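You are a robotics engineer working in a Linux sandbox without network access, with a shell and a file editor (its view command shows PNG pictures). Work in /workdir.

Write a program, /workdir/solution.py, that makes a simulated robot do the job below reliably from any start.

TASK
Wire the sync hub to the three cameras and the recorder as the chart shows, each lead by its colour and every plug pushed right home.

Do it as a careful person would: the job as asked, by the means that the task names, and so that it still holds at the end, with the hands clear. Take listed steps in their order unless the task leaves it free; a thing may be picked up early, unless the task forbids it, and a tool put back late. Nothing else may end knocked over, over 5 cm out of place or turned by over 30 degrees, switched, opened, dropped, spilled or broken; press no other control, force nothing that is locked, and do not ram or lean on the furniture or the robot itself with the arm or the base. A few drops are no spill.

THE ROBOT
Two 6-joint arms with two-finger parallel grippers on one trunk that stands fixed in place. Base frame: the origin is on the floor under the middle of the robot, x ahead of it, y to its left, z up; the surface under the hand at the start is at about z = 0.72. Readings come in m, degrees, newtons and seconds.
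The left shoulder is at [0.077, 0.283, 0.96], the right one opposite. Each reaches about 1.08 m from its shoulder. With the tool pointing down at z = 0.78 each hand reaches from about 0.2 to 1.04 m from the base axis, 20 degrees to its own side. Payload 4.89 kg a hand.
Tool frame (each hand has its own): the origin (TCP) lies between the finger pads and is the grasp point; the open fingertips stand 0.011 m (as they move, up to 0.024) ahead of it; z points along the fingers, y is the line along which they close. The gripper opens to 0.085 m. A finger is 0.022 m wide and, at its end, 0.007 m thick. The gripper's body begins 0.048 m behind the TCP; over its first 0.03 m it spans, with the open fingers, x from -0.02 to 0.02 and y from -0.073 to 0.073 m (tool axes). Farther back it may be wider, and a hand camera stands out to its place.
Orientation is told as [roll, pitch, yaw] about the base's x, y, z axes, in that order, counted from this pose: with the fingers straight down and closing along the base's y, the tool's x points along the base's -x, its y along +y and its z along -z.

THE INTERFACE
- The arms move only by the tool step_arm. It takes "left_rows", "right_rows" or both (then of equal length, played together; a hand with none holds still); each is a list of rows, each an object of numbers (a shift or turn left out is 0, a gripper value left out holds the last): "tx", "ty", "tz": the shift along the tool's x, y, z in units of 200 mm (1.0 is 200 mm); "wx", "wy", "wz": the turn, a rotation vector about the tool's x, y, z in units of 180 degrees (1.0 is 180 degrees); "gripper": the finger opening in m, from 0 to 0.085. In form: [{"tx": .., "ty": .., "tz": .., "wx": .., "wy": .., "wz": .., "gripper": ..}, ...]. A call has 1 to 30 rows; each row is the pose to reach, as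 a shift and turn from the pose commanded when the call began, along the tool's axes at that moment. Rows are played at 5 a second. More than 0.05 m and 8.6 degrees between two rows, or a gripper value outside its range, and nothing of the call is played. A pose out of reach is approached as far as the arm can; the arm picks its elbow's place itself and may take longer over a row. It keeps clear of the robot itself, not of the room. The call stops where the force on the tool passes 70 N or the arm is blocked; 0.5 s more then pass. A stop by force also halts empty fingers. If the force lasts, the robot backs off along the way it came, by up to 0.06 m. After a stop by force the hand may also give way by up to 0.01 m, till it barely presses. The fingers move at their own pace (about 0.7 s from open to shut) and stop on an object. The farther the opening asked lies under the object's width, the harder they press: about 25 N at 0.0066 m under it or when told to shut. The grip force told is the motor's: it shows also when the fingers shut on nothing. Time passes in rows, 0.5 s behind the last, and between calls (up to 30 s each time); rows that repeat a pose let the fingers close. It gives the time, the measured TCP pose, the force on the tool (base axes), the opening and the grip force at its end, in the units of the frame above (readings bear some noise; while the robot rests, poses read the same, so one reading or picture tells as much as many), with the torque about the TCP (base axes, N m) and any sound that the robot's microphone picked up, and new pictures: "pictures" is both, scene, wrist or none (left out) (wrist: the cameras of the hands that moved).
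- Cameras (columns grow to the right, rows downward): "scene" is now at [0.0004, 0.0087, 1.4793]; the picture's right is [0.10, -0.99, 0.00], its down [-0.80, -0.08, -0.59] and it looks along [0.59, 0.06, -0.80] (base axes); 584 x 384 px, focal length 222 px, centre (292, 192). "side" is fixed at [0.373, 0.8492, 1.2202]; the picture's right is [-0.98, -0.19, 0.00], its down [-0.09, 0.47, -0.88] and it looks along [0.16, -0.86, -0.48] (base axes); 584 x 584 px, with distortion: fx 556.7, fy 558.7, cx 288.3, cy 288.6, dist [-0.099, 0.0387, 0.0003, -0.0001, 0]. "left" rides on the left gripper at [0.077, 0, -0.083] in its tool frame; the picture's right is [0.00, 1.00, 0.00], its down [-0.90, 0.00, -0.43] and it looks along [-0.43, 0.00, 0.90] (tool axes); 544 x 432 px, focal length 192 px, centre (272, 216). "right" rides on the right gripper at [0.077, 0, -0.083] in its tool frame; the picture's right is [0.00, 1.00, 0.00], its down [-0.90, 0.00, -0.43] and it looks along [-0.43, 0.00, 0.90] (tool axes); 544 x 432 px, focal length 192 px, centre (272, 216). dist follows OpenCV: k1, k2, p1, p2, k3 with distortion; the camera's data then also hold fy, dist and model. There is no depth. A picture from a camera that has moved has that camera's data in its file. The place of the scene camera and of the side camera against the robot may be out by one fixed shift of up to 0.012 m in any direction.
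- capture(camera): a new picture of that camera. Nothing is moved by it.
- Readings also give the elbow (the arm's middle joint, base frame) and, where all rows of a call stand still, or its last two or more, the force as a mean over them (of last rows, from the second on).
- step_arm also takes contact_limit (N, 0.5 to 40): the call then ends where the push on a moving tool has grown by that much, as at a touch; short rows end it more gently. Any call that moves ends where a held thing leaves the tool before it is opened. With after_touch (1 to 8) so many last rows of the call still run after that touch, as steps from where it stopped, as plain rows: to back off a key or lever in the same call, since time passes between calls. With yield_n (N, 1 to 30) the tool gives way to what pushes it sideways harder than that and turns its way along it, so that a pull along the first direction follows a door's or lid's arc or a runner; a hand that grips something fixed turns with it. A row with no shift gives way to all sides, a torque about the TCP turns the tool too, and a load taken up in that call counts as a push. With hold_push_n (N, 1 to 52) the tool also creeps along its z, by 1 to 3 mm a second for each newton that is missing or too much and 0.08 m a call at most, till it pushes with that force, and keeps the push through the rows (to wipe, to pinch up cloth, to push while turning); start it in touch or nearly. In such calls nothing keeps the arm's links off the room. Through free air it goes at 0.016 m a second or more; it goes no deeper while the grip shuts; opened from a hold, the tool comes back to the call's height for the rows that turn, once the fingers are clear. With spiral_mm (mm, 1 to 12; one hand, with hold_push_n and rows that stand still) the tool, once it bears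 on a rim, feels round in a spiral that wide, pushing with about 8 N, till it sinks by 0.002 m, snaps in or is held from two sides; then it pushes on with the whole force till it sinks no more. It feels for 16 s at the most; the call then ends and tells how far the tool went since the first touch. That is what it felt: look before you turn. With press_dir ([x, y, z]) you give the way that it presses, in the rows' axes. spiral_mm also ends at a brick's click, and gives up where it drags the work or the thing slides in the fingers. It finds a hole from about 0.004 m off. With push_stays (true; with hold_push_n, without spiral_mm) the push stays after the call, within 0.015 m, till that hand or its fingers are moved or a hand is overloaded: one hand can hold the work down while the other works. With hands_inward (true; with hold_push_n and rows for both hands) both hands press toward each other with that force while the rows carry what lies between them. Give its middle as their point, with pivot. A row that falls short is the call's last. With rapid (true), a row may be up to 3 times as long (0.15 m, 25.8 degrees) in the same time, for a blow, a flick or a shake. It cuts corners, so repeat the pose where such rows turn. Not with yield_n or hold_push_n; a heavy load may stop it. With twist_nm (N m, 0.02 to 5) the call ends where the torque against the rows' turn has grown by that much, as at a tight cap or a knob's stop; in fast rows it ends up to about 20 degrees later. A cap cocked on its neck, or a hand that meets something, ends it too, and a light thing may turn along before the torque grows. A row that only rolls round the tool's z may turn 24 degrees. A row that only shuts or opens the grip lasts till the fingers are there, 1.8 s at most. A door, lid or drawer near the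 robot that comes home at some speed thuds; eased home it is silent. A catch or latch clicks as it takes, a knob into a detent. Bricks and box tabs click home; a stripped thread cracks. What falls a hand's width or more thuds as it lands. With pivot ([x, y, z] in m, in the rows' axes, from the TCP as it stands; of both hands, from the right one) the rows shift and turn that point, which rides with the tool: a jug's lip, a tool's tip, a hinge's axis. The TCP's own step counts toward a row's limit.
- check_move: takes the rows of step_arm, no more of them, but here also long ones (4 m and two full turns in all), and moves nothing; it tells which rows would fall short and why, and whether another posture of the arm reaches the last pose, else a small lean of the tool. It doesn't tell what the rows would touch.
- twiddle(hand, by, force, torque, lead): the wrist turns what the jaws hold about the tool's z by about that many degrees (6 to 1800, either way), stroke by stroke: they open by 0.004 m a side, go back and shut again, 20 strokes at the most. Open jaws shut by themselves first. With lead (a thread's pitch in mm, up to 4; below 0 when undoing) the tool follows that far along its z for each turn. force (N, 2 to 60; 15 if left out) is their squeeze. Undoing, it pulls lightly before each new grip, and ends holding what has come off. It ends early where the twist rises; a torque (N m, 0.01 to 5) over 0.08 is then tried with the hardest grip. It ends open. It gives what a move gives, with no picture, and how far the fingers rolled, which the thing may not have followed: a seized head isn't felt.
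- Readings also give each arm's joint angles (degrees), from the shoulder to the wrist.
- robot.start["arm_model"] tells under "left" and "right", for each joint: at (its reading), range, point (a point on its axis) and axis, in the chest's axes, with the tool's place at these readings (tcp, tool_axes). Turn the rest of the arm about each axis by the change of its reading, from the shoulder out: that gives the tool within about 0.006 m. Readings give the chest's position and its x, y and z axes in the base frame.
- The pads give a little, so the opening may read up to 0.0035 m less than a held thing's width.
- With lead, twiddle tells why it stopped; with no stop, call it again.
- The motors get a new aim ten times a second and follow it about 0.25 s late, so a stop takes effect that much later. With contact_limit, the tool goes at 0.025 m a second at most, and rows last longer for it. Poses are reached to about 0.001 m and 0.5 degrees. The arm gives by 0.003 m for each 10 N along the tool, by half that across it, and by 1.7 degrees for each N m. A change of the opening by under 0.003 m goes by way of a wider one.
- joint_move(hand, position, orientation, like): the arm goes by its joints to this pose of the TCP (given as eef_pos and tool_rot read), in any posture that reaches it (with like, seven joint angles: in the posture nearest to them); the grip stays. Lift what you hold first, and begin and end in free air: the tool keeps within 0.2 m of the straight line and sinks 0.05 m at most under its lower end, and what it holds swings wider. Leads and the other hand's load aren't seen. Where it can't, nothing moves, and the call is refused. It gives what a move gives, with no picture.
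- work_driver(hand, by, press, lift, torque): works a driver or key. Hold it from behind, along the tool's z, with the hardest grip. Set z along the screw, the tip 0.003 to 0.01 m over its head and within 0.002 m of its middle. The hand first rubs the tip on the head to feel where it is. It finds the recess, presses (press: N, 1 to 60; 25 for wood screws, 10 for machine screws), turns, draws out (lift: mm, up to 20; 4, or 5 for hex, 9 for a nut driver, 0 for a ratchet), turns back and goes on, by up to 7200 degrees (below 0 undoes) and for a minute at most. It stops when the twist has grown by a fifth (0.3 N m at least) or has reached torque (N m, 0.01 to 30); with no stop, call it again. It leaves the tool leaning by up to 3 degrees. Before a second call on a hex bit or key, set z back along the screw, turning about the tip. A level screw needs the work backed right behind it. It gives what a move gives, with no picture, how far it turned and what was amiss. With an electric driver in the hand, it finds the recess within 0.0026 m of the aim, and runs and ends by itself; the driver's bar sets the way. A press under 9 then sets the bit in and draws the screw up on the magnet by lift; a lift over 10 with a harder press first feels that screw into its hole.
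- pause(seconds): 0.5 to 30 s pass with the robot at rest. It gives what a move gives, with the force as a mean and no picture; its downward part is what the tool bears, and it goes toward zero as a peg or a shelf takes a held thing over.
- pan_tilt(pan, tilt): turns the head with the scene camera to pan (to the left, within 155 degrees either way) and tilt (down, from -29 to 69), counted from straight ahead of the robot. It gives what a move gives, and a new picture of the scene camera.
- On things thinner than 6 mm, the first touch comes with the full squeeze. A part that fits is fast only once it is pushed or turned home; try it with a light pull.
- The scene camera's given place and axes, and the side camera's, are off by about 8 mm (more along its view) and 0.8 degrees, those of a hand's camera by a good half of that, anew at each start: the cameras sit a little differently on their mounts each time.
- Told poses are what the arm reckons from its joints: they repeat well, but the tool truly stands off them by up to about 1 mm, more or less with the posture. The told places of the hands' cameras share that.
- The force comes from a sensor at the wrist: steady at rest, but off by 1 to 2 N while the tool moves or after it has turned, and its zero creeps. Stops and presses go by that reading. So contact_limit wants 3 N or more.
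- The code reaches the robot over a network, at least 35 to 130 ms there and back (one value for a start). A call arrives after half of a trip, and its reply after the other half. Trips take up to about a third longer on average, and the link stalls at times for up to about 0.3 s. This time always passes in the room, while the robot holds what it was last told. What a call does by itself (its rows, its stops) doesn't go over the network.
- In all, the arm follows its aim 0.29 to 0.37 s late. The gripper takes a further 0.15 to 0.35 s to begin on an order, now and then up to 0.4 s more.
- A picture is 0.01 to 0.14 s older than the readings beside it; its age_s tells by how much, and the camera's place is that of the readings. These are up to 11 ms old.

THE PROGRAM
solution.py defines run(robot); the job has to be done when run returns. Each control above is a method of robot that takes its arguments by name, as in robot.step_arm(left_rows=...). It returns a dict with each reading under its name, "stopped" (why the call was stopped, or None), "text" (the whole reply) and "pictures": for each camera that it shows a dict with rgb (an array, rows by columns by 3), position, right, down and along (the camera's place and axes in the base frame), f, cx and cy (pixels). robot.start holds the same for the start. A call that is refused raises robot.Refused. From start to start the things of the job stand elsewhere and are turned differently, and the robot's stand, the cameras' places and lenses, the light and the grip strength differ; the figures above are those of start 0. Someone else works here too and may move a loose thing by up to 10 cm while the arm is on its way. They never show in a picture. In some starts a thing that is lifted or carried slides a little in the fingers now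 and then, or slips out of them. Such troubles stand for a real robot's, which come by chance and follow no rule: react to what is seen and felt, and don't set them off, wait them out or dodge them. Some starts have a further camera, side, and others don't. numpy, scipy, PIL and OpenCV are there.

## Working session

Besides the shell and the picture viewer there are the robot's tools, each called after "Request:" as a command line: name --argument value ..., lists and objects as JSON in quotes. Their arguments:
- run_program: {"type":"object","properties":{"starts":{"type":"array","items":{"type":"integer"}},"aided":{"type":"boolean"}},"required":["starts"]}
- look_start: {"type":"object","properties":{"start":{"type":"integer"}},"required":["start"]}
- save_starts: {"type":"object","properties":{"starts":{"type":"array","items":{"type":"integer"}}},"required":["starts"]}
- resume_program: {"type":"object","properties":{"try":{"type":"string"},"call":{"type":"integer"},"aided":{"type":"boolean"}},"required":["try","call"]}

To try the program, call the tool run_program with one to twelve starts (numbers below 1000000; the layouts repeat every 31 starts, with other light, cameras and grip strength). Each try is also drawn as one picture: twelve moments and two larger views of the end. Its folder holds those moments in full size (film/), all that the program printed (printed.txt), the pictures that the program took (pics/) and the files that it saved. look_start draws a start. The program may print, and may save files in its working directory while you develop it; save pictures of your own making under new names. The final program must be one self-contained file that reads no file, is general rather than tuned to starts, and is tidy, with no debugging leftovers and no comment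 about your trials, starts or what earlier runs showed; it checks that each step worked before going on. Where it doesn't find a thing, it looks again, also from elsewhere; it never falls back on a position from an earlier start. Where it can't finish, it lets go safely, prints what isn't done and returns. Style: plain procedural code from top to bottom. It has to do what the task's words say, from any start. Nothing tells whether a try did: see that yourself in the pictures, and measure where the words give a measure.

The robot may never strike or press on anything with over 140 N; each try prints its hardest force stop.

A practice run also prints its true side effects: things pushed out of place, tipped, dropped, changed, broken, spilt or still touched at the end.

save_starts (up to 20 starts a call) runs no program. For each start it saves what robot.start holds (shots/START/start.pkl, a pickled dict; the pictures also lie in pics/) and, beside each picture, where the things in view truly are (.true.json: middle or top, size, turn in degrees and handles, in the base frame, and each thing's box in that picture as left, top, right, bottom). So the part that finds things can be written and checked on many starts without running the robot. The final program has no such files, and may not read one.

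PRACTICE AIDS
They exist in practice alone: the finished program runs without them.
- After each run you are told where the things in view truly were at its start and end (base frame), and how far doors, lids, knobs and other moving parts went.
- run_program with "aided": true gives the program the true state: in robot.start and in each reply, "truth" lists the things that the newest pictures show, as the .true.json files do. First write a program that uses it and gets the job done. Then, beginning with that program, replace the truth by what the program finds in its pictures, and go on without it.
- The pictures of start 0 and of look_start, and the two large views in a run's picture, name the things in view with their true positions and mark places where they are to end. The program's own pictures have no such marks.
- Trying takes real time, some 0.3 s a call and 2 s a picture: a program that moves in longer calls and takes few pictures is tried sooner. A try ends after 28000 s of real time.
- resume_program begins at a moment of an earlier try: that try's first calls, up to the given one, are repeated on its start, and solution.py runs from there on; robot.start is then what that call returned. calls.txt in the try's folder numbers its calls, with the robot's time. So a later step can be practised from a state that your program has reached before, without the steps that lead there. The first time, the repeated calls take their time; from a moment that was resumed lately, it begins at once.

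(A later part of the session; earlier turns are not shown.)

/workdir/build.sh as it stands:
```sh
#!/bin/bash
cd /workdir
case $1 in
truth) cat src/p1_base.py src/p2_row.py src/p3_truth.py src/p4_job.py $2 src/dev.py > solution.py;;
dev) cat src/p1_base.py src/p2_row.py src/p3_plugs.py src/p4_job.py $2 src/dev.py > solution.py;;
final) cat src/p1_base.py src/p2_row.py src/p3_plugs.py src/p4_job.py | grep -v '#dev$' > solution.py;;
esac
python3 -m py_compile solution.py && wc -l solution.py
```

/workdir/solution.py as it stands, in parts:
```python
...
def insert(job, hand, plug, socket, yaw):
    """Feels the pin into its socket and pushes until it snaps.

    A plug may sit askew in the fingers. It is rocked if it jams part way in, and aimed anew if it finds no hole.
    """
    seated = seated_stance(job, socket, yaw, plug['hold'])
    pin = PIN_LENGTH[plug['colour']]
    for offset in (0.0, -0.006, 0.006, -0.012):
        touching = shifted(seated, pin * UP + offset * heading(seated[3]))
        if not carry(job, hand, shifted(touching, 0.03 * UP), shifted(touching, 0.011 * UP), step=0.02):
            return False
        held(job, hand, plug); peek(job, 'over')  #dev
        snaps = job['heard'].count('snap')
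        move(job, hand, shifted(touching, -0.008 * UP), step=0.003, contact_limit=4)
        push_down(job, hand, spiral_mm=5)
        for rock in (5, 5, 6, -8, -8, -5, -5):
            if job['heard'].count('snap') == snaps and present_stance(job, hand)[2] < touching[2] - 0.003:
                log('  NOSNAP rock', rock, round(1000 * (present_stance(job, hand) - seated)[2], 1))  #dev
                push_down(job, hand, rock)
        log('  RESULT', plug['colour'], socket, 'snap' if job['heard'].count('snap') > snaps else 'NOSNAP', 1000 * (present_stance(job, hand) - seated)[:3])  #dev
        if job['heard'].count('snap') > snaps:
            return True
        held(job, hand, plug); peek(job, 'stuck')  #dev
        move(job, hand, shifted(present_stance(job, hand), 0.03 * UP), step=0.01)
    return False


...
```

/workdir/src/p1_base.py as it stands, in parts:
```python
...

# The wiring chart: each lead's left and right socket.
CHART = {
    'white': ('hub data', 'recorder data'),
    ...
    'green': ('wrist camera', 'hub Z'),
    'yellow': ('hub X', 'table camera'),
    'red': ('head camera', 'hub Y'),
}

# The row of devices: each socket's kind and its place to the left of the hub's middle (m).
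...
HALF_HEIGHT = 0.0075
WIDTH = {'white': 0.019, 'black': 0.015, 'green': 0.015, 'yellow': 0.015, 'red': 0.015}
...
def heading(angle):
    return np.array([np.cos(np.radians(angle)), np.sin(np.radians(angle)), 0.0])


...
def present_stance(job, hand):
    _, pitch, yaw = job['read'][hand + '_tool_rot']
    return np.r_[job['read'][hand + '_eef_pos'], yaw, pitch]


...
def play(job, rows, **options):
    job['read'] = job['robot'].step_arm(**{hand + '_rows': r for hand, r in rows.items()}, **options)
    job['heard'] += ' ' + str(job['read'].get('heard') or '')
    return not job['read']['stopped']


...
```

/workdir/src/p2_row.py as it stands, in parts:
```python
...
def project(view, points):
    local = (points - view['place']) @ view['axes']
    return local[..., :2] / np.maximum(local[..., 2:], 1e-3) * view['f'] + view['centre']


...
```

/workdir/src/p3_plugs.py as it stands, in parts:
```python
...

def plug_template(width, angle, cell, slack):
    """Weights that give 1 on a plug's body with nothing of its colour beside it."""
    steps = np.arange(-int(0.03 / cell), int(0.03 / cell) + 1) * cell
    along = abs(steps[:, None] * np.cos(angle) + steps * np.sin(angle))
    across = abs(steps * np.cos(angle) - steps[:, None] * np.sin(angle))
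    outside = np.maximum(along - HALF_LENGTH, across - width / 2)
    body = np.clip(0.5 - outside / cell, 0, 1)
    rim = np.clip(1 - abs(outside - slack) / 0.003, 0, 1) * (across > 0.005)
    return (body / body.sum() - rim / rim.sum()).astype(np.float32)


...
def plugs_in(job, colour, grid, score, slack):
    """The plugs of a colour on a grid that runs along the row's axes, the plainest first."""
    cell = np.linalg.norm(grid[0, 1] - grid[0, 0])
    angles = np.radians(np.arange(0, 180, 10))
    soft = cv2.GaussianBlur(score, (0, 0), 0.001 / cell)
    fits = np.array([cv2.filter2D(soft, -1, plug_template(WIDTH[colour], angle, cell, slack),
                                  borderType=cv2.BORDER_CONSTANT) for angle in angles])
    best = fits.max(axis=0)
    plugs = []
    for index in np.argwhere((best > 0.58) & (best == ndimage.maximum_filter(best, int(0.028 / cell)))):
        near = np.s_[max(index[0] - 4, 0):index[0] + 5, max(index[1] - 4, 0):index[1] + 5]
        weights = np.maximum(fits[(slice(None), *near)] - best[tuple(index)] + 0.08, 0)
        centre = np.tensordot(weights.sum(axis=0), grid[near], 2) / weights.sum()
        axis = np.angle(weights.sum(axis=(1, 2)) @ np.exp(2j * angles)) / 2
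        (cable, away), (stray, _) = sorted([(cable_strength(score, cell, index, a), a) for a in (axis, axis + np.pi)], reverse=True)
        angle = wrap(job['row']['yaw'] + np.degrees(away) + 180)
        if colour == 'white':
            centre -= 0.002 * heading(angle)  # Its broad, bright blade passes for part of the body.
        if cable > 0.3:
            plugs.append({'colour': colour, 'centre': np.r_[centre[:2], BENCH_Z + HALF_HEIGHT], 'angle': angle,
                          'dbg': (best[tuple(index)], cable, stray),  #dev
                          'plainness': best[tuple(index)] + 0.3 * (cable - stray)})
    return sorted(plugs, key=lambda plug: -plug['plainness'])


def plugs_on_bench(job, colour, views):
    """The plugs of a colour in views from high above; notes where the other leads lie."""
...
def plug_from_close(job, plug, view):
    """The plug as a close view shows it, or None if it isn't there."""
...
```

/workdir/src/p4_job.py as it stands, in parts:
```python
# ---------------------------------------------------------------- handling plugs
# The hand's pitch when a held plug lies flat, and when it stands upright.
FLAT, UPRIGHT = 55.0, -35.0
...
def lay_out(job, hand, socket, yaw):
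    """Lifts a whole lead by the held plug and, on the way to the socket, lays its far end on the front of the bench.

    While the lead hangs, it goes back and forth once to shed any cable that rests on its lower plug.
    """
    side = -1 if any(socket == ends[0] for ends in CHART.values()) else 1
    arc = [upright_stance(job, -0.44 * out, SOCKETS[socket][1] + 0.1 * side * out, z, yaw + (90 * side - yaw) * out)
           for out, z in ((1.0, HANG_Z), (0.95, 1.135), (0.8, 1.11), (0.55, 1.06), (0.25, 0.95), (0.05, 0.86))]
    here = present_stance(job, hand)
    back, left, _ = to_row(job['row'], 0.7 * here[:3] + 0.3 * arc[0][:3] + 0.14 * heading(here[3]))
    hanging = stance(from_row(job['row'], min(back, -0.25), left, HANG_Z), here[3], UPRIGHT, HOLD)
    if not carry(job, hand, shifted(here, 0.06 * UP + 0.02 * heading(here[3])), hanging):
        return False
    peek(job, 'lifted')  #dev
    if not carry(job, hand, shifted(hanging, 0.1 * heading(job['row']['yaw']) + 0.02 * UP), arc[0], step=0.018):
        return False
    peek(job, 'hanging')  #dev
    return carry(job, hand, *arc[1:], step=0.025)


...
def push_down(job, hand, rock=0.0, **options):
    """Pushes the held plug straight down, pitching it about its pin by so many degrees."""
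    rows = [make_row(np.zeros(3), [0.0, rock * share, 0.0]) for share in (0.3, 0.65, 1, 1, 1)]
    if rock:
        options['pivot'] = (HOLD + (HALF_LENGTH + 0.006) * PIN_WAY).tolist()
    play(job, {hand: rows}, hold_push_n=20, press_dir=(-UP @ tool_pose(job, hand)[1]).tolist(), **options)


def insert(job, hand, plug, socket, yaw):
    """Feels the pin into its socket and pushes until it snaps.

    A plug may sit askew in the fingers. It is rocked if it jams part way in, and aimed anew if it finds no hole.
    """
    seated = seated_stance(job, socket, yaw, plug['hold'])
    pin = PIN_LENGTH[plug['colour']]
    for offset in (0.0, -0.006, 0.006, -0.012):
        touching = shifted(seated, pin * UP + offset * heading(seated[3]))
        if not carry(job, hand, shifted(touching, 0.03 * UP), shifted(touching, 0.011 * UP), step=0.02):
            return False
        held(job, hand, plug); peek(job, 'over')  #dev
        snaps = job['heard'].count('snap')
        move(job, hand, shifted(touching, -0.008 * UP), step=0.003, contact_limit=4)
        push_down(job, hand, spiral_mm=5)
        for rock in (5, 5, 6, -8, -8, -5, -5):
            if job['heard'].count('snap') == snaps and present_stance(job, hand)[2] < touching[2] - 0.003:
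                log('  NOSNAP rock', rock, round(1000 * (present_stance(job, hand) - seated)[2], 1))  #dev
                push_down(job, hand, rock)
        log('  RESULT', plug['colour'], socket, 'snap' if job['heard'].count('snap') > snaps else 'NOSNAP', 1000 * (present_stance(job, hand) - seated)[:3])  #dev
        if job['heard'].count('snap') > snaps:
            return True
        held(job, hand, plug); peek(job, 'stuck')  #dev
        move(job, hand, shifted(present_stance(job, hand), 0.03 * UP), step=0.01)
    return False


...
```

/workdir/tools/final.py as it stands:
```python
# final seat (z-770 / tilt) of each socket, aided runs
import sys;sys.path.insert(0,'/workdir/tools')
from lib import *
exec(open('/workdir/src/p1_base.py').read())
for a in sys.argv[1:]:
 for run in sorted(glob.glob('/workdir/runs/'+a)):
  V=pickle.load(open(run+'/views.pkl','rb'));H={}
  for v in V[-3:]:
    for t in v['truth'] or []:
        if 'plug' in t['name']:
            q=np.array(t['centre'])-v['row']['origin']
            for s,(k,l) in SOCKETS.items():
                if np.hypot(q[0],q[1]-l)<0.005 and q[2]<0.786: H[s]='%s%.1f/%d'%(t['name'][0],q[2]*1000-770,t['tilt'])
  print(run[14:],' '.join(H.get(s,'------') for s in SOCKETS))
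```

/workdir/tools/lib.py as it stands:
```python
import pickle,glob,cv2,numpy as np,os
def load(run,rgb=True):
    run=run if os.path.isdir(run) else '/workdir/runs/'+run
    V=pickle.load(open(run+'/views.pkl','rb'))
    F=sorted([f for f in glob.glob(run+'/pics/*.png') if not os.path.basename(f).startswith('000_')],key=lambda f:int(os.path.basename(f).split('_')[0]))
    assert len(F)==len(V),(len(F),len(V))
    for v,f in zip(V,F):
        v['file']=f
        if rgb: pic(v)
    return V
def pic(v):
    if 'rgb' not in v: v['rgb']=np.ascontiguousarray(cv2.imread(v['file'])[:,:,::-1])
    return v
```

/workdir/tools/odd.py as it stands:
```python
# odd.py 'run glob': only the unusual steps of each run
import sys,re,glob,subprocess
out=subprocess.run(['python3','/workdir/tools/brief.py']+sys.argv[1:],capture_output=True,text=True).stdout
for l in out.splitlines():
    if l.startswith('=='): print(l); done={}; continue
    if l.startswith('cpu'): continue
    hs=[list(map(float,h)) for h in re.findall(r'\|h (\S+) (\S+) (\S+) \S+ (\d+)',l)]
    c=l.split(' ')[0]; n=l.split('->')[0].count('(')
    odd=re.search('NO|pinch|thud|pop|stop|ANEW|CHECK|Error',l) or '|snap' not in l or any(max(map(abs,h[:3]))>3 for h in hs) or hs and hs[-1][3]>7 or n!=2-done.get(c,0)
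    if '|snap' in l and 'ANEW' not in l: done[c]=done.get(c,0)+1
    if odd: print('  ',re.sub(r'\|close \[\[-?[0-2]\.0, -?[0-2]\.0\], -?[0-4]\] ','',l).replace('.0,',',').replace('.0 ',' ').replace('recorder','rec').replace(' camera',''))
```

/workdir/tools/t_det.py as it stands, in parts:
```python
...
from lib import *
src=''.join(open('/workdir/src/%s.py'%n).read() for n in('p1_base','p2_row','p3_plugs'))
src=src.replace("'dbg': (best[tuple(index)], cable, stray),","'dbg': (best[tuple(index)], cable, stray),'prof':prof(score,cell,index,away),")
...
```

View /workdir/v/a.png

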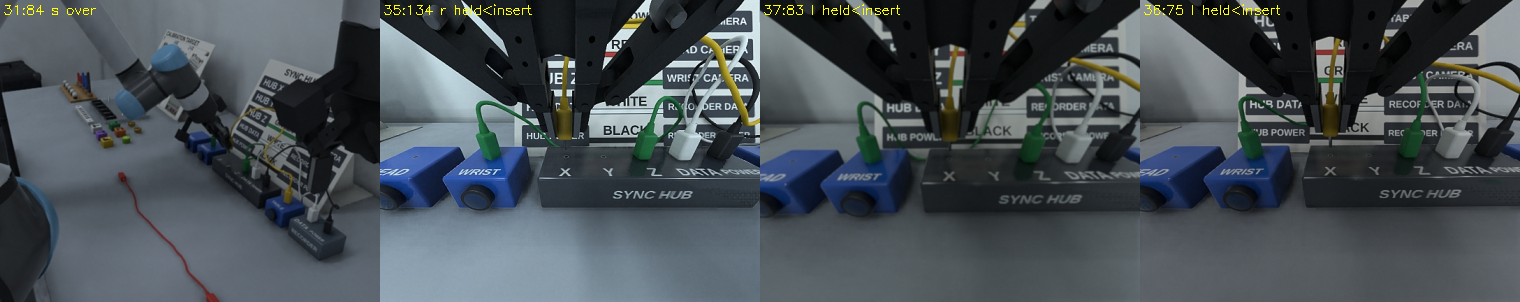

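```bash
cd /workdir && cat > tools/t_white.py <<'E'
# fit and along-error of the white plug's template, by width, in survey / look / pre-grasp views
import sys;sys.path.insert(0,'/workdir/tools')
from lib import *
src=''.join(open('/workdir/src/%s.py'%n).read() for n in('p1_base','p2_row','p3_plugs')).replace('best > 0.58','best > 0.3')
exec(src)
ims=[]
for run in sorted(glob.glob('/workdir/runs/'+sys.argv[1])):
    V=load(run,False); s=''; c='white'
    for i,v in enumerate(V[:40]):
        if not v['tag'].startswith('grasp<') or len(v['plugged'])!=1: continue
        job=dict(row=v['row'])
        t=min([t for t in v['truth'] if t['name']==c+' plug'],key=lambda t:np.linalg.norm(t['centre']-v['tool'][0]))
        for w in (0.019,0.015):
            WIDTH[c]=w
            P=[(plugs_on_bench(job,c,[pic(V[i-4]),pic(V[i-3])])+[None])[0]]+[plug_from_close(job,dict(colour=c,centre=np.array(t['centre'])),pic(V[j])) for j in(i-1,i)]
            s+=' | '+' '.join('%.2f/%4.1f'%(p['dbg'][0],1000*(p['centre']-t['centre'])@heading(p['angle'])) if p else '---------' for p in P)
        u=project(v,np.array(t['centre'])); ims.append(cv2.resize(cv2.getRectSubPix(v['rgb'][:,:,::-1].copy(),(50,80),tuple(u)),None,fx=2,fy=2,interpolation=cv2.INTER_CUBIC)); break
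    print(run[-2:],s)
cv2.imwrite('/workdir/v/a.png',np.hstack(ims))
E
python3 tools/t_white.py '01[01]*'
```

```text
31  | 0.64/ 1.1 0.75/-0.7 0.71/ 1.5 | 0.79/ 0.7 0.89/-0.8 0.86/ 1.4
38 
52  | 0.90/ 1.9 0.88/-0.6 0.84/ 1.5 | 0.96/ 2.0 0.94/-0.7 0.90/ 1.5
59  | 0.60/ 1.9 0.72/-0.6 0.72/ 2.2 | 0.75/ 1.7 0.87/-0.6 0.87/ 2.1
32  | 0.87/ 1.4 0.86/ 1.9 0.87/ 3.7 | 0.96/ 1.5 0.91/ 2.0 0.94/ 3.8
33  | 0.71/ 0.8 0.73/-1.4 0.72/ 1.3 | 0.85/ 0.6 0.88/-1.4 0.87/ 1.3
34  | 0.62/ 0.8 0.70/-0.7 0.69/ 2.4 | 0.75/ 0.6 0.86/-0.7 0.84/ 2.3
35  | 0.82/ 0.3 0.86/ 1.2 0.88/ 2.4 | 0.92/ 0.3 0.90/ 1.4 0.92/ 2.5
36  | 0.66/ 1.4 0.74/-0.1 0.73/ 2.1 | 0.81/ 1.3 0.89/-0.2 0.88/ 1.9
37  | 0.67/ 3.3 0.72/-1.2 0.73/ 2.6 | 0.82/ 3.0 0.87/-1.2 0.88/ 2.5
38  | 0.65/ 4.7 0.71/-0.0 0.70/ 3.2 | 0.80/ 4.4 0.87/-0.1 0.86/ 3.0
39  | 0.66/ 0.1 0.72/-0.3 0.69/ 2.6 | 0.81/ 1.7 0.87/-0.4 0.85/ 2.4
40  | 0.60/ 3.0 0.72/ 0.3 0.71/ 3.6 | 0.73/ 2.7 0.87/ 0.2 0.86/ 3.3
41  | 0.69/ 3.4 0.72/ 0.2 0.71/ 3.5 | 0.83/ 3.1 0.88/ 0.2 0.87/ 3.4
42  | 0.67/-0.2 0.73/-1.0 0.72/ 1.9 | 0.82/-0.5 0.87/-1.1 0.87/ 1.8
44  | 0.85/ 2.4 0.86/ 1.8 0.86/ 3.5 | 0.95/ 2.5 0.92/ 1.8 0.93/ 3.6
```

View /workdir/v/a.png

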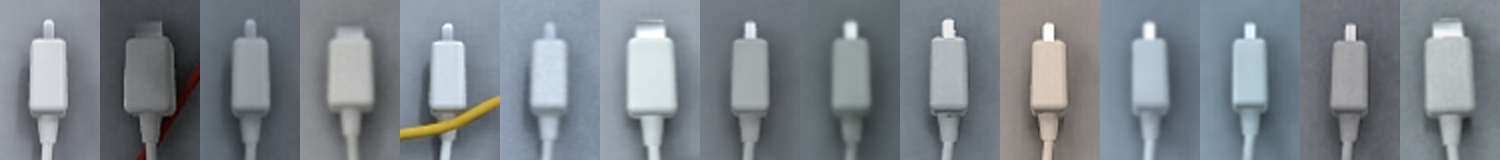

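```bash
cd /workdir && python3 - <<'E'
s=open('src/p3_plugs.py').read()
s=s.replace("def plug_template(width, angle, cell, slack):","def plug_template(angle, cell, slack):").replace("across - width / 2)","across - HALF_HEIGHT)")
s=s.replace("""plug_template(WIDTH[colour], angle, cell, slack),
                                  borderType=cv2.BORDER_CONSTANT) for angle in angles])""","""plug_template(angle, cell, slack), borderType=cv2.BORDER_CONSTANT)
                     for angle in angles])""")
s=s.replace("centre -= 0.002 * heading(angle)","centre -= 0.003 * heading(angle)")
open('src/p3_plugs.py','w').write(s)

s=open('src/p1_base.py').read()
s=s.replace("""# The wiring chart: each lead's left and right socket.
""","""# The wiring chart: each lead's left and right socket. They are wired in this order: white needs
# the most room for the hand, and yellow's long loop may sag over other sockets.
""")
s=s.replace("""    'yellow': ('hub X', 'table camera'),
    'red': ('head camera', 'hub Y'),
""","""    'red': ('head camera', 'hub Y'),
    'yellow': ('hub X', 'table camera'),
""")
s=s.replace("""    job['read'] = job['robot'].step_arm(**{hand + '_rows': r for hand, r in rows.items()}, **options)
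""","""    \"\"\"Plays each hand's rows and notes the readings and sounds. False if the call was stopped or refused.\"\"\"
    try:
        job['read'] = job['robot'].step_arm(**{hand + '_rows': r for hand, r in rows.items()}, **options)
    except job['robot'].Refused as refusal:
        print('A move was refused:', refusal)
        return False
""")
open('src/p1_base.py','w').write(s)

s=open('src/p4_job.py').read()
s=s.replace("-0.44 * out","-0.42 * out")
s=s.replace("""        if job['heard'].count('snap') > snaps:
            return True
""","""        if job['heard'].count('snap') > snaps:
            push_down(job, hand, np.clip(UPRIGHT - present_stance(job, hand)[4], -2, 2))
            return True
""")
open('src/p4_job.py','w').write(s)
E
./build.sh dev; python3 - <<'E'
import glob,cv2,numpy as np
B=[]
for f in glob.glob('/workdir/shots/*/pics/*left.png')+glob.glob('/workdir/shots/*/pics/*right.png')+glob.glob('/workdir/runs/01[01]*/pics/000_[lr]*.png'):
    im=cv2.imread(f); B.append(np.median(im[60:200,200:350].reshape(-1,3),axis=0))
B=np.array(B);print(len(B),np.sort(B.max(1))[-6:],np.sort(B.min(1))[:6])
E
```

```text
918 solution.py
94 [180. 184. 186. 197. 216. 219.] [81. 92. 93. 95. 95. 96.]
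```

Request:
run_program --starts '[43,45,46,47,48,49,50,51,53,54,55,56]' --aided true

```text
start 43: the program ran to its end; ended at 434 s after 256 calls; force stops 0; side effects: none; picture: runs/014_start43/film.png
truly, at the start (base frame, m): red sync lead middle [0.495, 0.069, 0.723]; red plug middle [0.469, 0.317, 0.727], turned 6.0 degrees; red plug middle [0.521, -0.179, 0.727], turned -174.0 degrees; white sync lead middle [0.578, -0.002, 0.723]; white plug middle [0.582, 0.244, 0.727], turned -1.0 degrees; white plug middle [0.576, -0.248, 0.727], turned 179.0 degrees; yellow sync lead middle [0.602, -0.085, 0.723]; yellow plug middle [0.6, 0.164, 0.727], turned 1.0 degrees; yellow plug middle [0.605, -0.334, 0.727], turned -179.0 degrees; black sync lead middle [0.624, 0.061, 0.723]; black plug middle [0.626, 0.308, 0.727], turned -2.0 degrees; black plug middle [0.623, -0.186, 0.727], turned 180.0 degrees; green sync lead middle [0.656, -0.022, 0.723]; green plug middle [0.649, 0.227, 0.727], turned -2.0 degrees; green plug middle [0.684, -0.269, 0.727], turned -172.0 degrees; round bubble level middle [0.575, 0.397, 0.729], turned 0.0 degrees
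truly, at the end (base frame, m): red sync lead middle [0.83, 0.13, 0.818]; red plug middle [0.767, 0.043, 0.775], turned -180.0 degrees; red plug middle [0.767, 0.26, 0.775], turned 59.0 degrees; white sync lead middle [0.813, -0.126, 0.791]; white plug middle [0.767, -0.043, 0.777], turned 0.0 degrees; white plug middle [0.767, -0.247, 0.778], turned 179.0 degrees; yellow sync lead middle [0.801, -0.019, 0.85]; yellow plug middle [0.767, 0.086, 0.775], turned -1.0 degrees; yellow plug middle [0.767, -0.167, 0.775], turned 121.0 degrees; black sync lead middle [0.804, -0.168, 0.8]; black plug middle [0.767, -0.086, 0.777], turned 3.0 degrees; black plug middle [0.766, -0.294, 0.778], turned 119.0 degrees; green sync lead middle [0.834, 0.062, 0.817]; green plug middle [0.767, 0.17, 0.775], turned 59.0 degrees; green plug middle [0.767, 0.0, 0.775], turned 179.0 degrees; white pattern block middle [0.511, 0.525, 0.732], turned -90.0 degrees
All five leads are plugged in.

start 45: the program ran to its end; ended at 420 s after 256 calls; force stops 0; side effects: none; picture: runs/014_start45/film.png
truly, at the start (base frame, m): red sync lead middle [0.464, -0.034, 0.723]; red plug middle [0.459, 0.215, 0.727], turned 1.0 degrees; red plug middle [0.469, -0.283, 0.727], turned -179.0 degrees; white sync lead middle [0.48, 0.053, 0.723]; white plug middle [0.472, 0.299, 0.727], turned 2.0 degrees; white plug middle [0.489, -0.193, 0.727], turned -178.0 degrees; yellow sync lead middle [0.593, -0.074, 0.723]; yellow plug middle [0.574, 0.174, 0.727], turned 5.0 degrees; yellow plug middle [0.615, -0.322, 0.727], turned -175.0 degrees; black sync lead middle [0.637, 0.105, 0.724]; black plug middle [0.661, 0.35, 0.727], turned -7.0 degrees; black plug middle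 [0.606, -0.139, 0.727], turned 174.0 degrees; green sync lead middle [0.631, 0.093, 0.723]; green plug middle [0.614, 0.336, 0.727], turned -14.0 degrees; green plug middle [0.648, -0.145, 0.727], turned 163.0 degrees; round bubble level middle [0.525, 0.447, 0.729], turned 0.0 degrees
truly, at the end (base frame, m): red sync lead middle [0.757, 0.173, 0.839]; red plug middle [0.717, 0.31, 0.775], turned 59.0 degrees; red plug middle [0.717, 0.093, 0.775], turned 179.0 degrees; white sync lead middle [0.764, -0.073, 0.784]; white plug middle [0.717, -0.197, 0.778], turned 180.0 degrees; white plug middle [0.717, 0.007, 0.777], turned 0.0 degrees; yellow sync lead middle [0.759, 0.03, 0.84]; yellow plug middle [0.717, 0.136, 0.775], turned 0.0 degrees; yellow plug middle [0.717, -0.117, 0.775], turned 121.0 degrees; black sync lead middle [0.741, -0.132, 0.8]; black plug middle [0.717, -0.036, 0.777], turned 2.0 degrees; black plug middle [0.717, -0.243, 0.777], turned 123.0 degrees; green sync lead middle [0.765, 0.133, 0.784]; green plug middle [0.717, 0.22, 0.775], turned 59.0 degrees; green plug middle [0.717, 0.05, 0.775], turned -89.0 degrees; white pattern block middle [0.461, 0.575, 0.732], turned -90.0 degrees
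All five leads are plugged in.

start 46: the program ran to its end; ended at 438 s after 271 calls; force stops 0; side effects: none; picture: runs/014_start46/film.png
truly, at the start (base frame, m): red sync lead middle [0.534, -0.008, 0.724]; red plug middle [0.479, 0.225, 0.727], turned -4.0 degrees; red plug middle [0.585, -0.241, 0.727], turned 175.0 degrees; white sync lead middle [0.523, 0.047, 0.723]; white plug middle [0.542, 0.293, 0.727], turned -4.0 degrees; white plug middle [0.504, -0.198, 0.727], turned 176.0 degrees; yellow sync lead middle [0.638, -0.044, 0.724]; yellow plug middle [0.588, 0.199, 0.727], turned 11.0 degrees; yellow plug middle [0.692, -0.285, 0.727], turned -164.0 degrees; black sync lead middle [0.645, 0.176, 0.723]; black plug middle [0.654, 0.42, 0.727], turned -5.0 degrees; black plug middle [0.605, -0.067, 0.727], turned 167.0 degrees; green sync lead middle [0.687, 0.054, 0.723]; green plug middle [0.695, 0.302, 0.727], turned -1.0 degrees; green plug middle [0.682, -0.195, 0.727], turned 179.0 degrees; round bubble level middle [0.575, 0.497, 0.729], turned 0.0 degrees
truly, at the end (base frame, m): red sync lead middle [0.831, 0.229, 0.817]; red plug middle [0.767, 0.36, 0.775], turned 59.0 degrees; red plug middle [0.767, 0.143, 0.775], turned 179.0 degrees; white sync lead middle [0.815, -0.023, 0.784]; white plug middle [0.767, -0.147, 0.777], turned 178.0 degrees; white plug middle [0.767, 0.057, 0.778], turned 1.0 degrees; yellow sync lead middle [0.736, 0.05, 0.788]; yellow plug middle [0.767, -0.067, 0.775], turned 120.0 degrees; yellow plug middle [0.767, 0.186, 0.775], turned 0.0 degrees; black sync lead middle [0.725, -0.089, 0.774]; black plug middle [0.767, 0.014, 0.777], turned -1.0 degrees; black plug middle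 [0.767, -0.193, 0.777], turned 120.0 degrees; green sync lead middle [0.825, 0.16, 0.801]; green plug middle [0.767, 0.27, 0.775], turned 60.0 degrees; green plug middle [0.767, 0.1, 0.776], turned 179.0 degrees; white pattern block middle [0.511, 0.625, 0.732], turned -90.0 degrees
All five leads are plugged in.

start 47: the program ran to its end; ended at 488 s after 257 calls; force stops 0; side effects: none; picture: runs/014_start47/film.png
truly, at the start (base frame, m): red sync lead middle [0.592, -0.429, 0.723]; red plug middle [0.547, -0.184, 0.727], turned 10.0 degrees; red plug middle [0.637, -0.674, 0.727], turned -170.0 degrees; white sync lead middle [0.669, -0.291, 0.723]; white plug middle [0.704, -0.046, 0.727], turned -8.0 degrees; white plug middle [0.635, -0.535, 0.727], turned 172.0 degrees; yellow sync lead middle [0.741, -0.429, 0.723]; yellow plug middle [0.724, -0.181, 0.727], turned 4.0 degrees; yellow plug middle [0.759, -0.678, 0.727], turned -176.0 degrees; black sync lead middle [0.778, -0.251, 0.723]; black plug middle [0.79, -0.008, 0.727], turned 4.0 degrees; black plug middle [0.758, -0.494, 0.727], turned 176.0 degrees; green sync lead middle [0.801, -0.34, 0.724]; green plug middle [0.75, -0.104, 0.728], turned 25.0 degrees; green plug middle [0.782, -0.585, 0.727], turned 174.0 degrees; yellow pattern block middle [0.611, 0.097, 0.732], turned -86.0 degrees
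truly, at the end (base frame, m): red sync lead middle [0.931, -0.171, 0.817]; red plug middle [0.867, -0.257, 0.775], turned 179.0 degrees; red plug middle [0.867, -0.04, 0.775], turned 61.0 degrees; white sync lead middle [0.914, -0.42, 0.789]; white plug middle [0.867, -0.547, 0.778], turned -180.0 degrees; white plug middle [0.867, -0.343, 0.778], turned 1.0 degrees; yellow sync lead middle [0.906, -0.323, 0.84]; yellow plug middle [0.867, -0.214, 0.775], turned -1.0 degrees; yellow plug middle [0.867, -0.467, 0.775], turned 123.0 degrees; black sync lead middle [0.926, -0.462, 0.817]; black plug middle [0.867, -0.386, 0.777], turned -3.0 degrees; black plug middle [0.867, -0.593, 0.777], turned 121.0 degrees; green sync lead middle [0.929, -0.239, 0.812]; green plug middle [0.867, -0.13, 0.775], turned 58.0 degrees; green plug middle [0.867, -0.3, 0.775], turned 179.0 degrees; white pattern block middle [0.611, 0.225, 0.732], turned -90.0 degrees
All five leads are plugged in.

start 48: the program ran to its end; ended at 436 s after 257 calls; force stops 0; side effects: none; picture: runs/014_start48/film.png
truly, at the start (base frame, m): red sync lead middle [0.532, -0.036, 0.723]; red plug middle [0.492, 0.203, 0.727], turned -4.0 degrees; red plug middle [0.56, -0.276, 0.727], turned 175.0 degrees; white sync lead middle [0.526, 0.049, 0.724]; white plug middle [0.505, 0.292, 0.727], turned 3.0 degrees; white plug middle [0.53, -0.193, 0.727], turned -175.0 degrees; yellow sync lead middle [0.687, -0.073, 0.724]; yellow plug middle [0.668, 0.173, 0.727], turned 0.0 degrees; yellow plug middle [0.707, -0.321, 0.727], turned -176.0 degrees; black sync lead middle [0.646, 0.155, 0.723]; black plug middle [0.65, 0.401, 0.727], turned -1.0 degrees; black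 plug middle [0.642, -0.092, 0.727], turned 179.0 degrees; green sync lead middle [0.677, 0.074, 0.723]; green plug middle [0.692, 0.322, 0.727], turned -3.0 degrees; green plug middle [0.668, -0.174, 0.727], turned -177.0 degrees; round bubble level middle [0.575, 0.447, 0.729], turned 0.0 degrees
truly, at the end (base frame, m): red sync lead middle [0.838, 0.182, 0.838]; red plug middle [0.767, 0.31, 0.775], turned 58.0 degrees; red plug middle [0.767, 0.093, 0.775], turned 177.0 degrees; white sync lead middle [0.805, -0.083, 0.807]; white plug middle [0.767, 0.007, 0.778], turned 1.0 degrees; white plug middle [0.767, -0.197, 0.778], turned 180.0 degrees; yellow sync lead middle [0.792, 0.026, 0.845]; yellow plug middle [0.767, -0.117, 0.775], turned 120.0 degrees; yellow plug middle [0.767, 0.136, 0.775], turned 0.0 degrees; black sync lead middle [0.789, -0.132, 0.803]; black plug middle [0.767, -0.036, 0.777], turned -1.0 degrees; black plug middle [0.767, -0.243, 0.777], turned 120.0 degrees; green sync lead middle [0.824, 0.104, 0.814]; green plug middle [0.767, 0.05, 0.775], turned -180.0 degrees; green plug middle [0.767, 0.22, 0.775], turned 59.0 degrees; white pattern block middle [0.511, 0.575, 0.732], turned -90.0 degrees
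All five leads are plugged in.

start 49: the program ran to its end; ended at 471 s after 290 calls; force stops 0; side effects: none; picture: runs/014_start49/film.png
truly, at the start (base frame, m): red sync lead middle [0.464, 0.007, 0.723]; red plug middle [0.426, 0.253, 0.727], turned 9.0 degrees; red plug middle [0.503, -0.239, 0.727], turned -171.0 degrees; white sync lead middle [0.587, 0.093, 0.723]; white plug middle [0.556, 0.338, 0.727], turned 7.0 degrees; white plug middle [0.619, -0.151, 0.727], turned -173.0 degrees; yellow sync lead middle [0.573, -0.063, 0.723]; yellow plug middle [0.596, 0.184, 0.728], turned -5.0 degrees; yellow plug middle [0.552, -0.311, 0.727], turned 175.0 degrees; black sync lead middle [0.698, -0.108, 0.724]; black plug middle [0.646, 0.132, 0.727], turned 9.0 degrees; black plug middle [0.731, -0.352, 0.727], turned -177.0 degrees; green sync lead middle [0.695, -0.071, 0.723]; green plug middle [0.713, 0.175, 0.727], turned 1.0 degrees; green plug middle [0.677, -0.317, 0.727], turned 177.0 degrees; round bubble level middle [0.575, 0.397, 0.729], turned 0.0 degrees
truly, at the end (base frame, m): red sync lead middle [0.83, 0.129, 0.819]; red plug middle [0.767, 0.26, 0.775], turned 62.0 degrees; red plug middle [0.767, 0.043, 0.775], turned -180.0 degrees; white sync lead middle [0.813, -0.122, 0.795]; white plug middle [0.767, -0.043, 0.777], turned 1.0 degrees; white plug middle [0.767, -0.247, 0.778], turned 180.0 degrees; yellow sync lead middle [0.808, -0.016, 0.847]; yellow plug middle [0.767, 0.086, 0.775], turned 90.0 degrees; yellow plug middle [0.767, -0.167, 0.775], turned 121.0 degrees; black sync lead middle [0.807, -0.169, 0.825]; black plug middle [0.767, -0.293, 0.777], turned 122.0 degrees; black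 plug middle [0.767, -0.086, 0.777], turned -3.0 degrees; green sync lead middle [0.828, 0.061, 0.81]; green plug middle [0.767, 0.17, 0.775], turned 60.0 degrees; green plug middle [0.767, 0.0, 0.775], turned -180.0 degrees; white pattern block middle [0.511, 0.525, 0.732], turned -90.0 degrees
All five leads are plugged in.

start 50: the program ran to its end; ended at 418 s after 257 calls; force stops 0; side effects: none; picture: runs/014_start50/film.png
truly, at the start (base frame, m): red sync lead middle [0.487, 0.004, 0.723]; red plug middle [0.476, 0.252, 0.727], turned 2.0 degrees; red plug middle [0.497, -0.245, 0.727], turned -178.0 degrees; white sync lead middle [0.56, 0.089, 0.723]; white plug middle [0.552, 0.336, 0.727], turned 2.0 degrees; white plug middle [0.57, -0.157, 0.727], turned -178.0 degrees; yellow sync lead middle [0.636, -0.096, 0.723]; yellow plug middle [0.668, 0.151, 0.727], turned -6.0 degrees; yellow plug middle [0.603, -0.343, 0.727], turned 172.0 degrees; black sync lead middle [0.653, 0.134, 0.723]; black plug middle [0.684, 0.378, 0.727], turned -8.0 degrees; black plug middle [0.625, -0.112, 0.727], turned 173.0 degrees; green sync lead middle [0.669, -0.003, 0.723]; green plug middle [0.684, 0.244, 0.727], turned 4.0 degrees; green plug middle [0.647, -0.251, 0.727], turned 176.0 degrees; round bubble level middle [0.575, 0.447, 0.729], turned 0.0 degrees
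truly, at the end (base frame, m): red sync lead middle [0.802, 0.173, 0.849]; red plug middle [0.767, 0.31, 0.775], turned 59.0 degrees; red plug middle [0.767, 0.093, 0.775], turned -179.0 degrees; white sync lead middle [0.812, -0.068, 0.806]; white plug middle [0.767, 0.007, 0.778], turned 0.0 degrees; white plug middle [0.767, -0.197, 0.778], turned -180.0 degrees; yellow sync lead middle [0.794, 0.031, 0.84]; yellow plug middle [0.767, 0.136, 0.775], turned 1.0 degrees; yellow plug middle [0.766, -0.117, 0.775], turned 121.0 degrees; black sync lead middle [0.824, -0.113, 0.815]; black plug middle [0.767, -0.036, 0.777], turned -1.0 degrees; black plug middle [0.767, -0.243, 0.777], turned 122.0 degrees; green sync lead middle [0.825, 0.111, 0.813]; green plug middle [0.767, 0.05, 0.775], turned -180.0 degrees; green plug middle [0.767, 0.22, 0.775], turned 60.0 degrees; white pattern block middle [0.511, 0.575, 0.732], turned -90.0 degrees
All five leads are plugged in.

start 51: the program ran to its end; ended at 473 s after 272 calls; force stops 0; side effects: none; picture: runs/014_start51/film.png
truly, at the start (base frame, m): red sync lead middle [0.476, 0.038, 0.723]; red plug middle [0.497, 0.286, 0.727], turned -5.0 degrees; red plug middle [0.456, -0.21, 0.727], turned 175.0 degrees; white sync lead middle [0.549, 0.091, 0.723]; white plug middle [0.535, 0.337, 0.727], turned 3.0 degrees; white plug middle [0.564, -0.155, 0.727], turned -177.0 degrees; yellow sync lead middle [0.602, 0.03, 0.723]; yellow plug middle [0.591, 0.279, 0.727], turned 3.0 degrees; yellow plug middle [0.615, -0.219, 0.727], turned -177.0 degrees; black sync lead middle [0.655, 0.212, 0.723]; black plug middle [0.69, 0.456, 0.727], turned -8.0 degrees; black plug middle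 [0.62, -0.032, 0.727], turned 172.0 degrees; green sync lead middle [0.718, -0.004, 0.723]; green plug middle [0.709, 0.245, 0.727], turned 2.0 degrees; green plug middle [0.726, -0.252, 0.727], turned -178.0 degrees; round bubble level middle [0.575, 0.497, 0.729], turned 0.0 degrees
truly, at the end (base frame, m): red sync lead middle [0.801, 0.223, 0.848]; red plug middle [0.767, 0.36, 0.775], turned 59.0 degrees; red plug middle [0.767, 0.143, 0.775], turned -179.0 degrees; white sync lead middle [0.813, -0.026, 0.79]; white plug middle [0.768, 0.057, 0.778], turned 0.0 degrees; white plug middle [0.767, -0.147, 0.778], turned -179.0 degrees; yellow sync lead middle [0.794, 0.082, 0.841]; yellow plug middle [0.767, 0.186, 0.775], turned -2.0 degrees; yellow plug middle [0.767, -0.067, 0.775], turned 121.0 degrees; black sync lead middle [0.826, -0.067, 0.808]; black plug middle [0.767, 0.014, 0.777], turned -1.0 degrees; black plug middle [0.767, -0.193, 0.777], turned 122.0 degrees; green sync lead middle [0.836, 0.163, 0.816]; green plug middle [0.767, 0.27, 0.775], turned 59.0 degrees; green plug middle [0.767, 0.1, 0.775], turned -178.0 degrees; white pattern block middle [0.511, 0.625, 0.732], turned -90.0 degrees
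All five leads are plugged in.

start 53: the program ran to its end; ended at 454 s after 267 calls; force stops 0; side effects: none; picture: runs/014_start53/film.png
truly, at the start (base frame, m): red sync lead middle [0.483, 0.062, 0.723]; red plug middle [0.484, 0.311, 0.727], turned 0.0 degrees; red plug middle [0.482, -0.187, 0.727], turned 180.0 degrees; white sync lead middle [0.537, -0.003, 0.723]; white plug middle [0.534, 0.244, 0.727], turned 1.0 degrees; white plug middle [0.541, -0.249, 0.727], turned -179.0 degrees; yellow sync lead middle [0.602, 0.028, 0.723]; yellow plug middle [0.611, 0.277, 0.727], turned -2.0 degrees; yellow plug middle [0.594, -0.221, 0.727], turned 178.0 degrees; black sync lead middle [0.696, 0.065, 0.724]; black plug middle [0.685, 0.308, 0.727], turned 10.0 degrees; black plug middle [0.662, -0.177, 0.728], turned 159.0 degrees; green sync lead middle [0.684, -0.086, 0.724]; green plug middle [0.639, 0.148, 0.727], turned 28.0 degrees; green plug middle [0.682, -0.331, 0.727], turned -179.0 degrees; yellow pattern block middle [0.511, 0.397, 0.732], turned -86.0 degrees
truly, at the end (base frame, m): red sync lead middle [0.804, 0.123, 0.846]; red plug middle [0.767, 0.26, 0.775], turned 59.0 degrees; red plug middle [0.767, 0.043, 0.775], turned 180.0 degrees; white sync lead middle [0.811, -0.122, 0.795]; white plug middle [0.767, -0.043, 0.777], turned 0.0 degrees; white plug middle [0.767, -0.247, 0.778], turned -180.0 degrees; yellow sync lead middle [0.795, -0.017, 0.836]; yellow plug middle [0.767, 0.086, 0.775], turned 4.0 degrees; yellow plug middle [0.767, -0.167, 0.775], turned 121.0 degrees; black sync lead middle [0.798, -0.169, 0.8]; black plug middle [0.766, -0.086, 0.778], turned 0.0 degrees; black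 plug middle [0.767, -0.293, 0.777], turned 120.0 degrees; green sync lead middle [0.823, 0.076, 0.801]; green plug middle [0.767, 0.17, 0.775], turned 59.0 degrees; green plug middle [0.767, 0.0, 0.775], turned -89.0 degrees; white pattern block middle [0.511, 0.525, 0.732], turned -90.0 degrees
All five leads are plugged in.

start 54: the program ran to its end; ended at 431 s after 257 calls; force stops 0; side effects: none; picture: runs/014_start54/film.png
truly, at the start (base frame, m): red sync lead middle [0.588, -0.263, 0.723]; red plug middle [0.601, -0.015, 0.727], turned -3.0 degrees; red plug middle [0.574, -0.512, 0.727], turned 177.0 degrees; white sync lead middle [0.696, -0.156, 0.723]; white plug middle [0.719, 0.087, 0.727], turned -8.0 degrees; white plug middle [0.667, -0.397, 0.728], turned 176.0 degrees; yellow sync lead middle [0.673, -0.288, 0.724]; yellow plug middle [0.713, -0.047, 0.728], turned -19.0 degrees; yellow plug middle [0.642, -0.533, 0.727], turned 174.0 degrees; black sync lead middle [0.766, -0.118, 0.723]; black plug middle [0.781, 0.127, 0.727], turned -7.0 degrees; black plug middle [0.751, -0.364, 0.727], turned 176.0 degrees; green sync lead middle [0.773, -0.239, 0.723]; green plug middle [0.802, 0.009, 0.727], turned -14.0 degrees; green plug middle [0.76, -0.487, 0.727], turned 177.0 degrees; yellow pattern block middle [0.611, 0.197, 0.732], turned -86.0 degrees
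truly, at the end (base frame, m): red sync lead middle [0.905, -0.077, 0.843]; red plug middle [0.867, 0.06, 0.775], turned 59.0 degrees; red plug middle [0.867, -0.157, 0.775], turned 179.0 degrees; white sync lead middle [0.922, -0.315, 0.801]; white plug middle [0.867, -0.447, 0.778], turned 180.0 degrees; white plug middle [0.867, -0.243, 0.778], turned 0.0 degrees; yellow sync lead middle [0.905, -0.222, 0.838]; yellow plug middle [0.867, -0.114, 0.775], turned -1.0 degrees; yellow plug middle [0.867, -0.367, 0.775], turned 120.0 degrees; black sync lead middle [0.892, -0.379, 0.801]; black plug middle [0.867, -0.286, 0.777], turned -1.0 degrees; black plug middle [0.867, -0.493, 0.777], turned 120.0 degrees; green sync lead middle [0.925, -0.143, 0.812]; green plug middle [0.867, -0.2, 0.775], turned -180.0 degrees; green plug middle [0.867, -0.03, 0.775], turned 60.0 degrees; white pattern block middle [0.611, 0.325, 0.732], turned -90.0 degrees
All five leads are plugged in.

start 55: the program ran to its end; ended at 449 s after 262 calls; force stops 0; side effects: none; picture: runs/014_start55/film.png
truly, at the start (base frame, m): red sync lead middle [0.488, -0.031, 0.723]; red plug middle [0.459, 0.216, 0.727], turned 7.0 degrees; red plug middle [0.517, -0.279, 0.727], turned -173.0 degrees; white sync lead middle [0.547, 0.014, 0.723]; white plug middle [0.53, 0.26, 0.727], turned 4.0 degrees; white plug middle [0.566, -0.231, 0.727], turned -176.0 degrees; yellow sync lead middle [0.628, -0.022, 0.723]; yellow plug middle [0.631, 0.225, 0.727], turned -8.0 degrees; yellow plug middle [0.649, -0.27, 0.727], turned -174.0 degrees; black sync lead middle [0.606, 0.086, 0.723]; black plug middle [0.61, 0.333, 0.727], turned 1.0 degrees; black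 plug middle [0.597, -0.161, 0.727], turned 174.0 degrees; green sync lead middle [0.684, 0.005, 0.723]; green plug middle [0.693, 0.253, 0.727], turned -9.0 degrees; green plug middle [0.621, -0.227, 0.728], turned 147.0 degrees; round bubble level middle [0.575, 0.447, 0.729], turned 0.0 degrees
truly, at the end (base frame, m): red sync lead middle [0.831, 0.182, 0.813]; red plug middle [0.767, 0.093, 0.775], turned 176.0 degrees; red plug middle [0.767, 0.31, 0.775], turned 59.0 degrees; white sync lead middle [0.813, -0.07, 0.805]; white plug middle [0.767, 0.007, 0.778], turned 0.0 degrees; white plug middle [0.767, -0.197, 0.778], turned -179.0 degrees; yellow sync lead middle [0.797, 0.033, 0.832]; yellow plug middle [0.767, 0.136, 0.776], turned 0.0 degrees; yellow plug middle [0.766, -0.117, 0.775], turned 120.0 degrees; black sync lead middle [0.826, -0.114, 0.808]; black plug middle [0.767, -0.036, 0.777], turned 0.0 degrees; black plug middle [0.767, -0.243, 0.777], turned 120.0 degrees; green sync lead middle [0.819, 0.123, 0.785]; green plug middle [0.767, 0.05, 0.775], turned 179.0 degrees; green plug middle [0.767, 0.22, 0.775], turned 59.0 degrees; white pattern block middle [0.511, 0.575, 0.732], turned -90.0 degrees
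All five leads are plugged in.

start 56: the program ran to its end; ended at 439 s after 256 calls; force stops 0; side effects: none; picture: runs/014_start56/film.png
truly, at the start (base frame, m): red sync lead middle [0.473, 0.028, 0.723]; red plug middle [0.501, 0.275, 0.727], turned -6.0 degrees; red plug middle [0.446, -0.22, 0.727], turned 174.0 degrees; white sync lead middle [0.567, -0.026, 0.723]; white plug middle [0.544, 0.219, 0.727], turned 6.0 degrees; white plug middle [0.592, -0.271, 0.727], turned -174.0 degrees; yellow sync lead middle [0.65, 0.122, 0.724]; yellow plug middle [0.703, 0.363, 0.727], turned -11.0 degrees; yellow plug middle [0.593, -0.119, 0.727], turned 170.0 degrees; black sync lead middle [0.626, 0.053, 0.723]; black plug middle [0.625, 0.299, 0.727], turned 1.0 degrees; black plug middle [0.631, -0.194, 0.727], turned 178.0 degrees; green sync lead middle [0.676, 0.022, 0.724]; green plug middle [0.645, 0.267, 0.727], turned 11.0 degrees; green plug middle [0.659, -0.225, 0.727], turned 172.0 degrees; round bubble level middle [0.575, 0.447, 0.729], turned 0.0 degrees
truly, at the end (base frame, m): red sync lead middle [0.83, 0.178, 0.818]; red plug middle [0.767, 0.31, 0.775], turned 59.0 degrees; red plug middle [0.767, 0.093, 0.775], turned 176.0 degrees; white sync lead middle [0.812, -0.073, 0.791]; white plug middle [0.767, 0.007, 0.777], turned 0.0 degrees; white plug middle [0.767, -0.197, 0.778], turned -180.0 degrees; yellow sync lead middle [0.837, 0.017, 0.836]; yellow plug middle [0.767, 0.136, 0.775], turned -1.0 degrees; yellow plug middle [0.767, -0.117, 0.775], turned 121.0 degrees; black sync lead middle [0.734, -0.154, 0.792]; black plug middle [0.766, -0.036, 0.778], turned -91.0 degrees; black plug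 middle [0.767, -0.243, 0.777], turned 121.0 degrees; green sync lead middle [0.829, 0.116, 0.808]; green plug middle [0.767, 0.22, 0.775], turned 59.0 degrees; green plug middle [0.767, 0.05, 0.775], turned -180.0 degrees; white pattern block middle [0.511, 0.575, 0.732], turned -90.0 degrees
All five leads are plugged in.
```

```bash
cd /workdir && cp solution.py v/sol_014.py && cp -r src v/src_014; python3 tools/odd.py '014_*' | sed 's/NOSNAP rock/r/g' | grep -v 'pinch 0.0[23]' | cut -c1-260; python3 tools/final.py '014*' | cut -c10-; python3 tools/show.py 014_start46,014_start56,014_start55 3 0.8 -2
```

```text
== 014_start43
== 014_start45
== 014_start46
   green [([-.36,-.02],-160)] -> hub Z left 0 Lv61#152 |h -0.7 0 1.6 -159 83 |h -0.7 -0 2.2 -180 7 |r 5 3.5 |snap [1.3, -0.2, 0.0]
== 014_start47
   white [([-.16,.25],81),([-.23,-.23],-97)] -> rec data right 90 Lv11#18 |h 1.6 0.3 0.5 -7 90 |h 3 0.1 0.9 179 8 |snap [1, -0.1, 1.2]
== 014_start48
== 014_start49
   green [([-.09,-.31],-83),([-.05,.17],92)] -> wrist left -30 Rv47#114
   green [([-.09,-.31],-82),([-.05,.17],92)] -> wrist left -30 Rv51#125
== 014_start50
== 014_start51
   green [([-.13,.14],90),([-.04,-.34],-83)] -> wrist left -30 Lv51#125 |h 0.1 -0.4 0.5 4 90 |h 0.7 -0.3 0.9 60 11 |r 5 5.4 |r 5 6.3 |r 6 7.1 |r -8 7.7 |r -8 6.8 |snap [1.2, -0.1, -0.2]
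== 014_start53
== 014_start54
== 014_start55
   yellow [([-.34,-.08],179)] -> hub X left 0 Lv93#234 |h 0.9 0.4 0.2 113 90 |h 3.5 -0.1 2.2 0 10 |r 5 7.4 |r 5 8.3 |r 6 9 |r -8 9.9 |r -8 9.1 |snap [0.9, 0.9, 3.1]
== 014_start56
   black [([-.32,-.19],168)] -> hub power right 0 Lv39#91 |h 1.1 0.4 3.5 -104 89 |h 1.4 0.3 3 -90 2 |snap [1.3, 0.4, 1.2]
   yellow [([-.31,-.02],-172)] -> hub X left 0 Lv93#232 |h -0.6 -0 0.4 117 90 |h -0 0.1 0.3 0 1 |r 5 1 |snap [1.4, 1.3, 0.4]
43 r5.0/0 g5.0/0 y5.0/0 r5.0/0 g5.0/1 w7.0/0 b7.0/0 y5.0/0 w8.0/0 b8.0/3
45 r5.0/0 g5.0/0 y5.0/0 r5.0/0 g5.0/0 w7.0/0 b7.0/0 y5.0/0 w8.0/0 b7.0/1
46 r5.0/1 g5.0/1 y5.0/1 r5.0/1 g6.0/1 w8.0/0 b7.0/0 y5.0/1 w7.0/0 b7.0/1
47 r5.0/0 g5.0/1 y5.0/1 r5.0/0 g5.0/1 w8.0/0 b7.0/1 y5.0/1 w8.0/1 b7.0/0
48 r5.0/0 g5.0/0 y5.0/1 r5.0/0 g5.0/1 w8.0/1 b7.0/1 y5.0/0 w8.0/0 b7.0/1
49 r5.0/0 g5.0/0 y5.0/1 r5.0/0 g5.0/1 w7.0/0 b7.0/0 y5.0/0 w8.0/1 b7.0/0
50 r5.0/0 g5.0/0 y5.0/1 r5.0/1 g5.0/0 w8.0/0 b7.0/1 y5.0/2 w8.0/0 b7.0/0
51 r5.0/0 g5.0/1 y5.0/0 r5.0/0 g5.0/0 w8.0/2 b7.0/1 y5.0/0 w8.0/2 b7.0/0
53 r5.0/0 g5.0/0 y5.0/1 r5.0/1 g5.0/1 w7.0/0 b8.0/2 y5.0/0 w8.0/1 b7.0/0
54 r5.0/1 g5.0/0 y5.0/0 r5.0/0 g5.0/0 w8.0/0 b7.0/0 y5.0/0 w8.0/0 b7.0/1
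55 r5.0/1 g5.0/1 y6.0/1 r5.0/0 g5.0/0 w8.0/1 b7.0/1 y5.0/2 w8.0/0 b7.0/0
56 r5.0/0 g5.0/1 y5.0/1 r5.0/1 g5.0/1 w7.0/0 b8.0/2 y5.0/0 w8.0/1 b7.0/0
```

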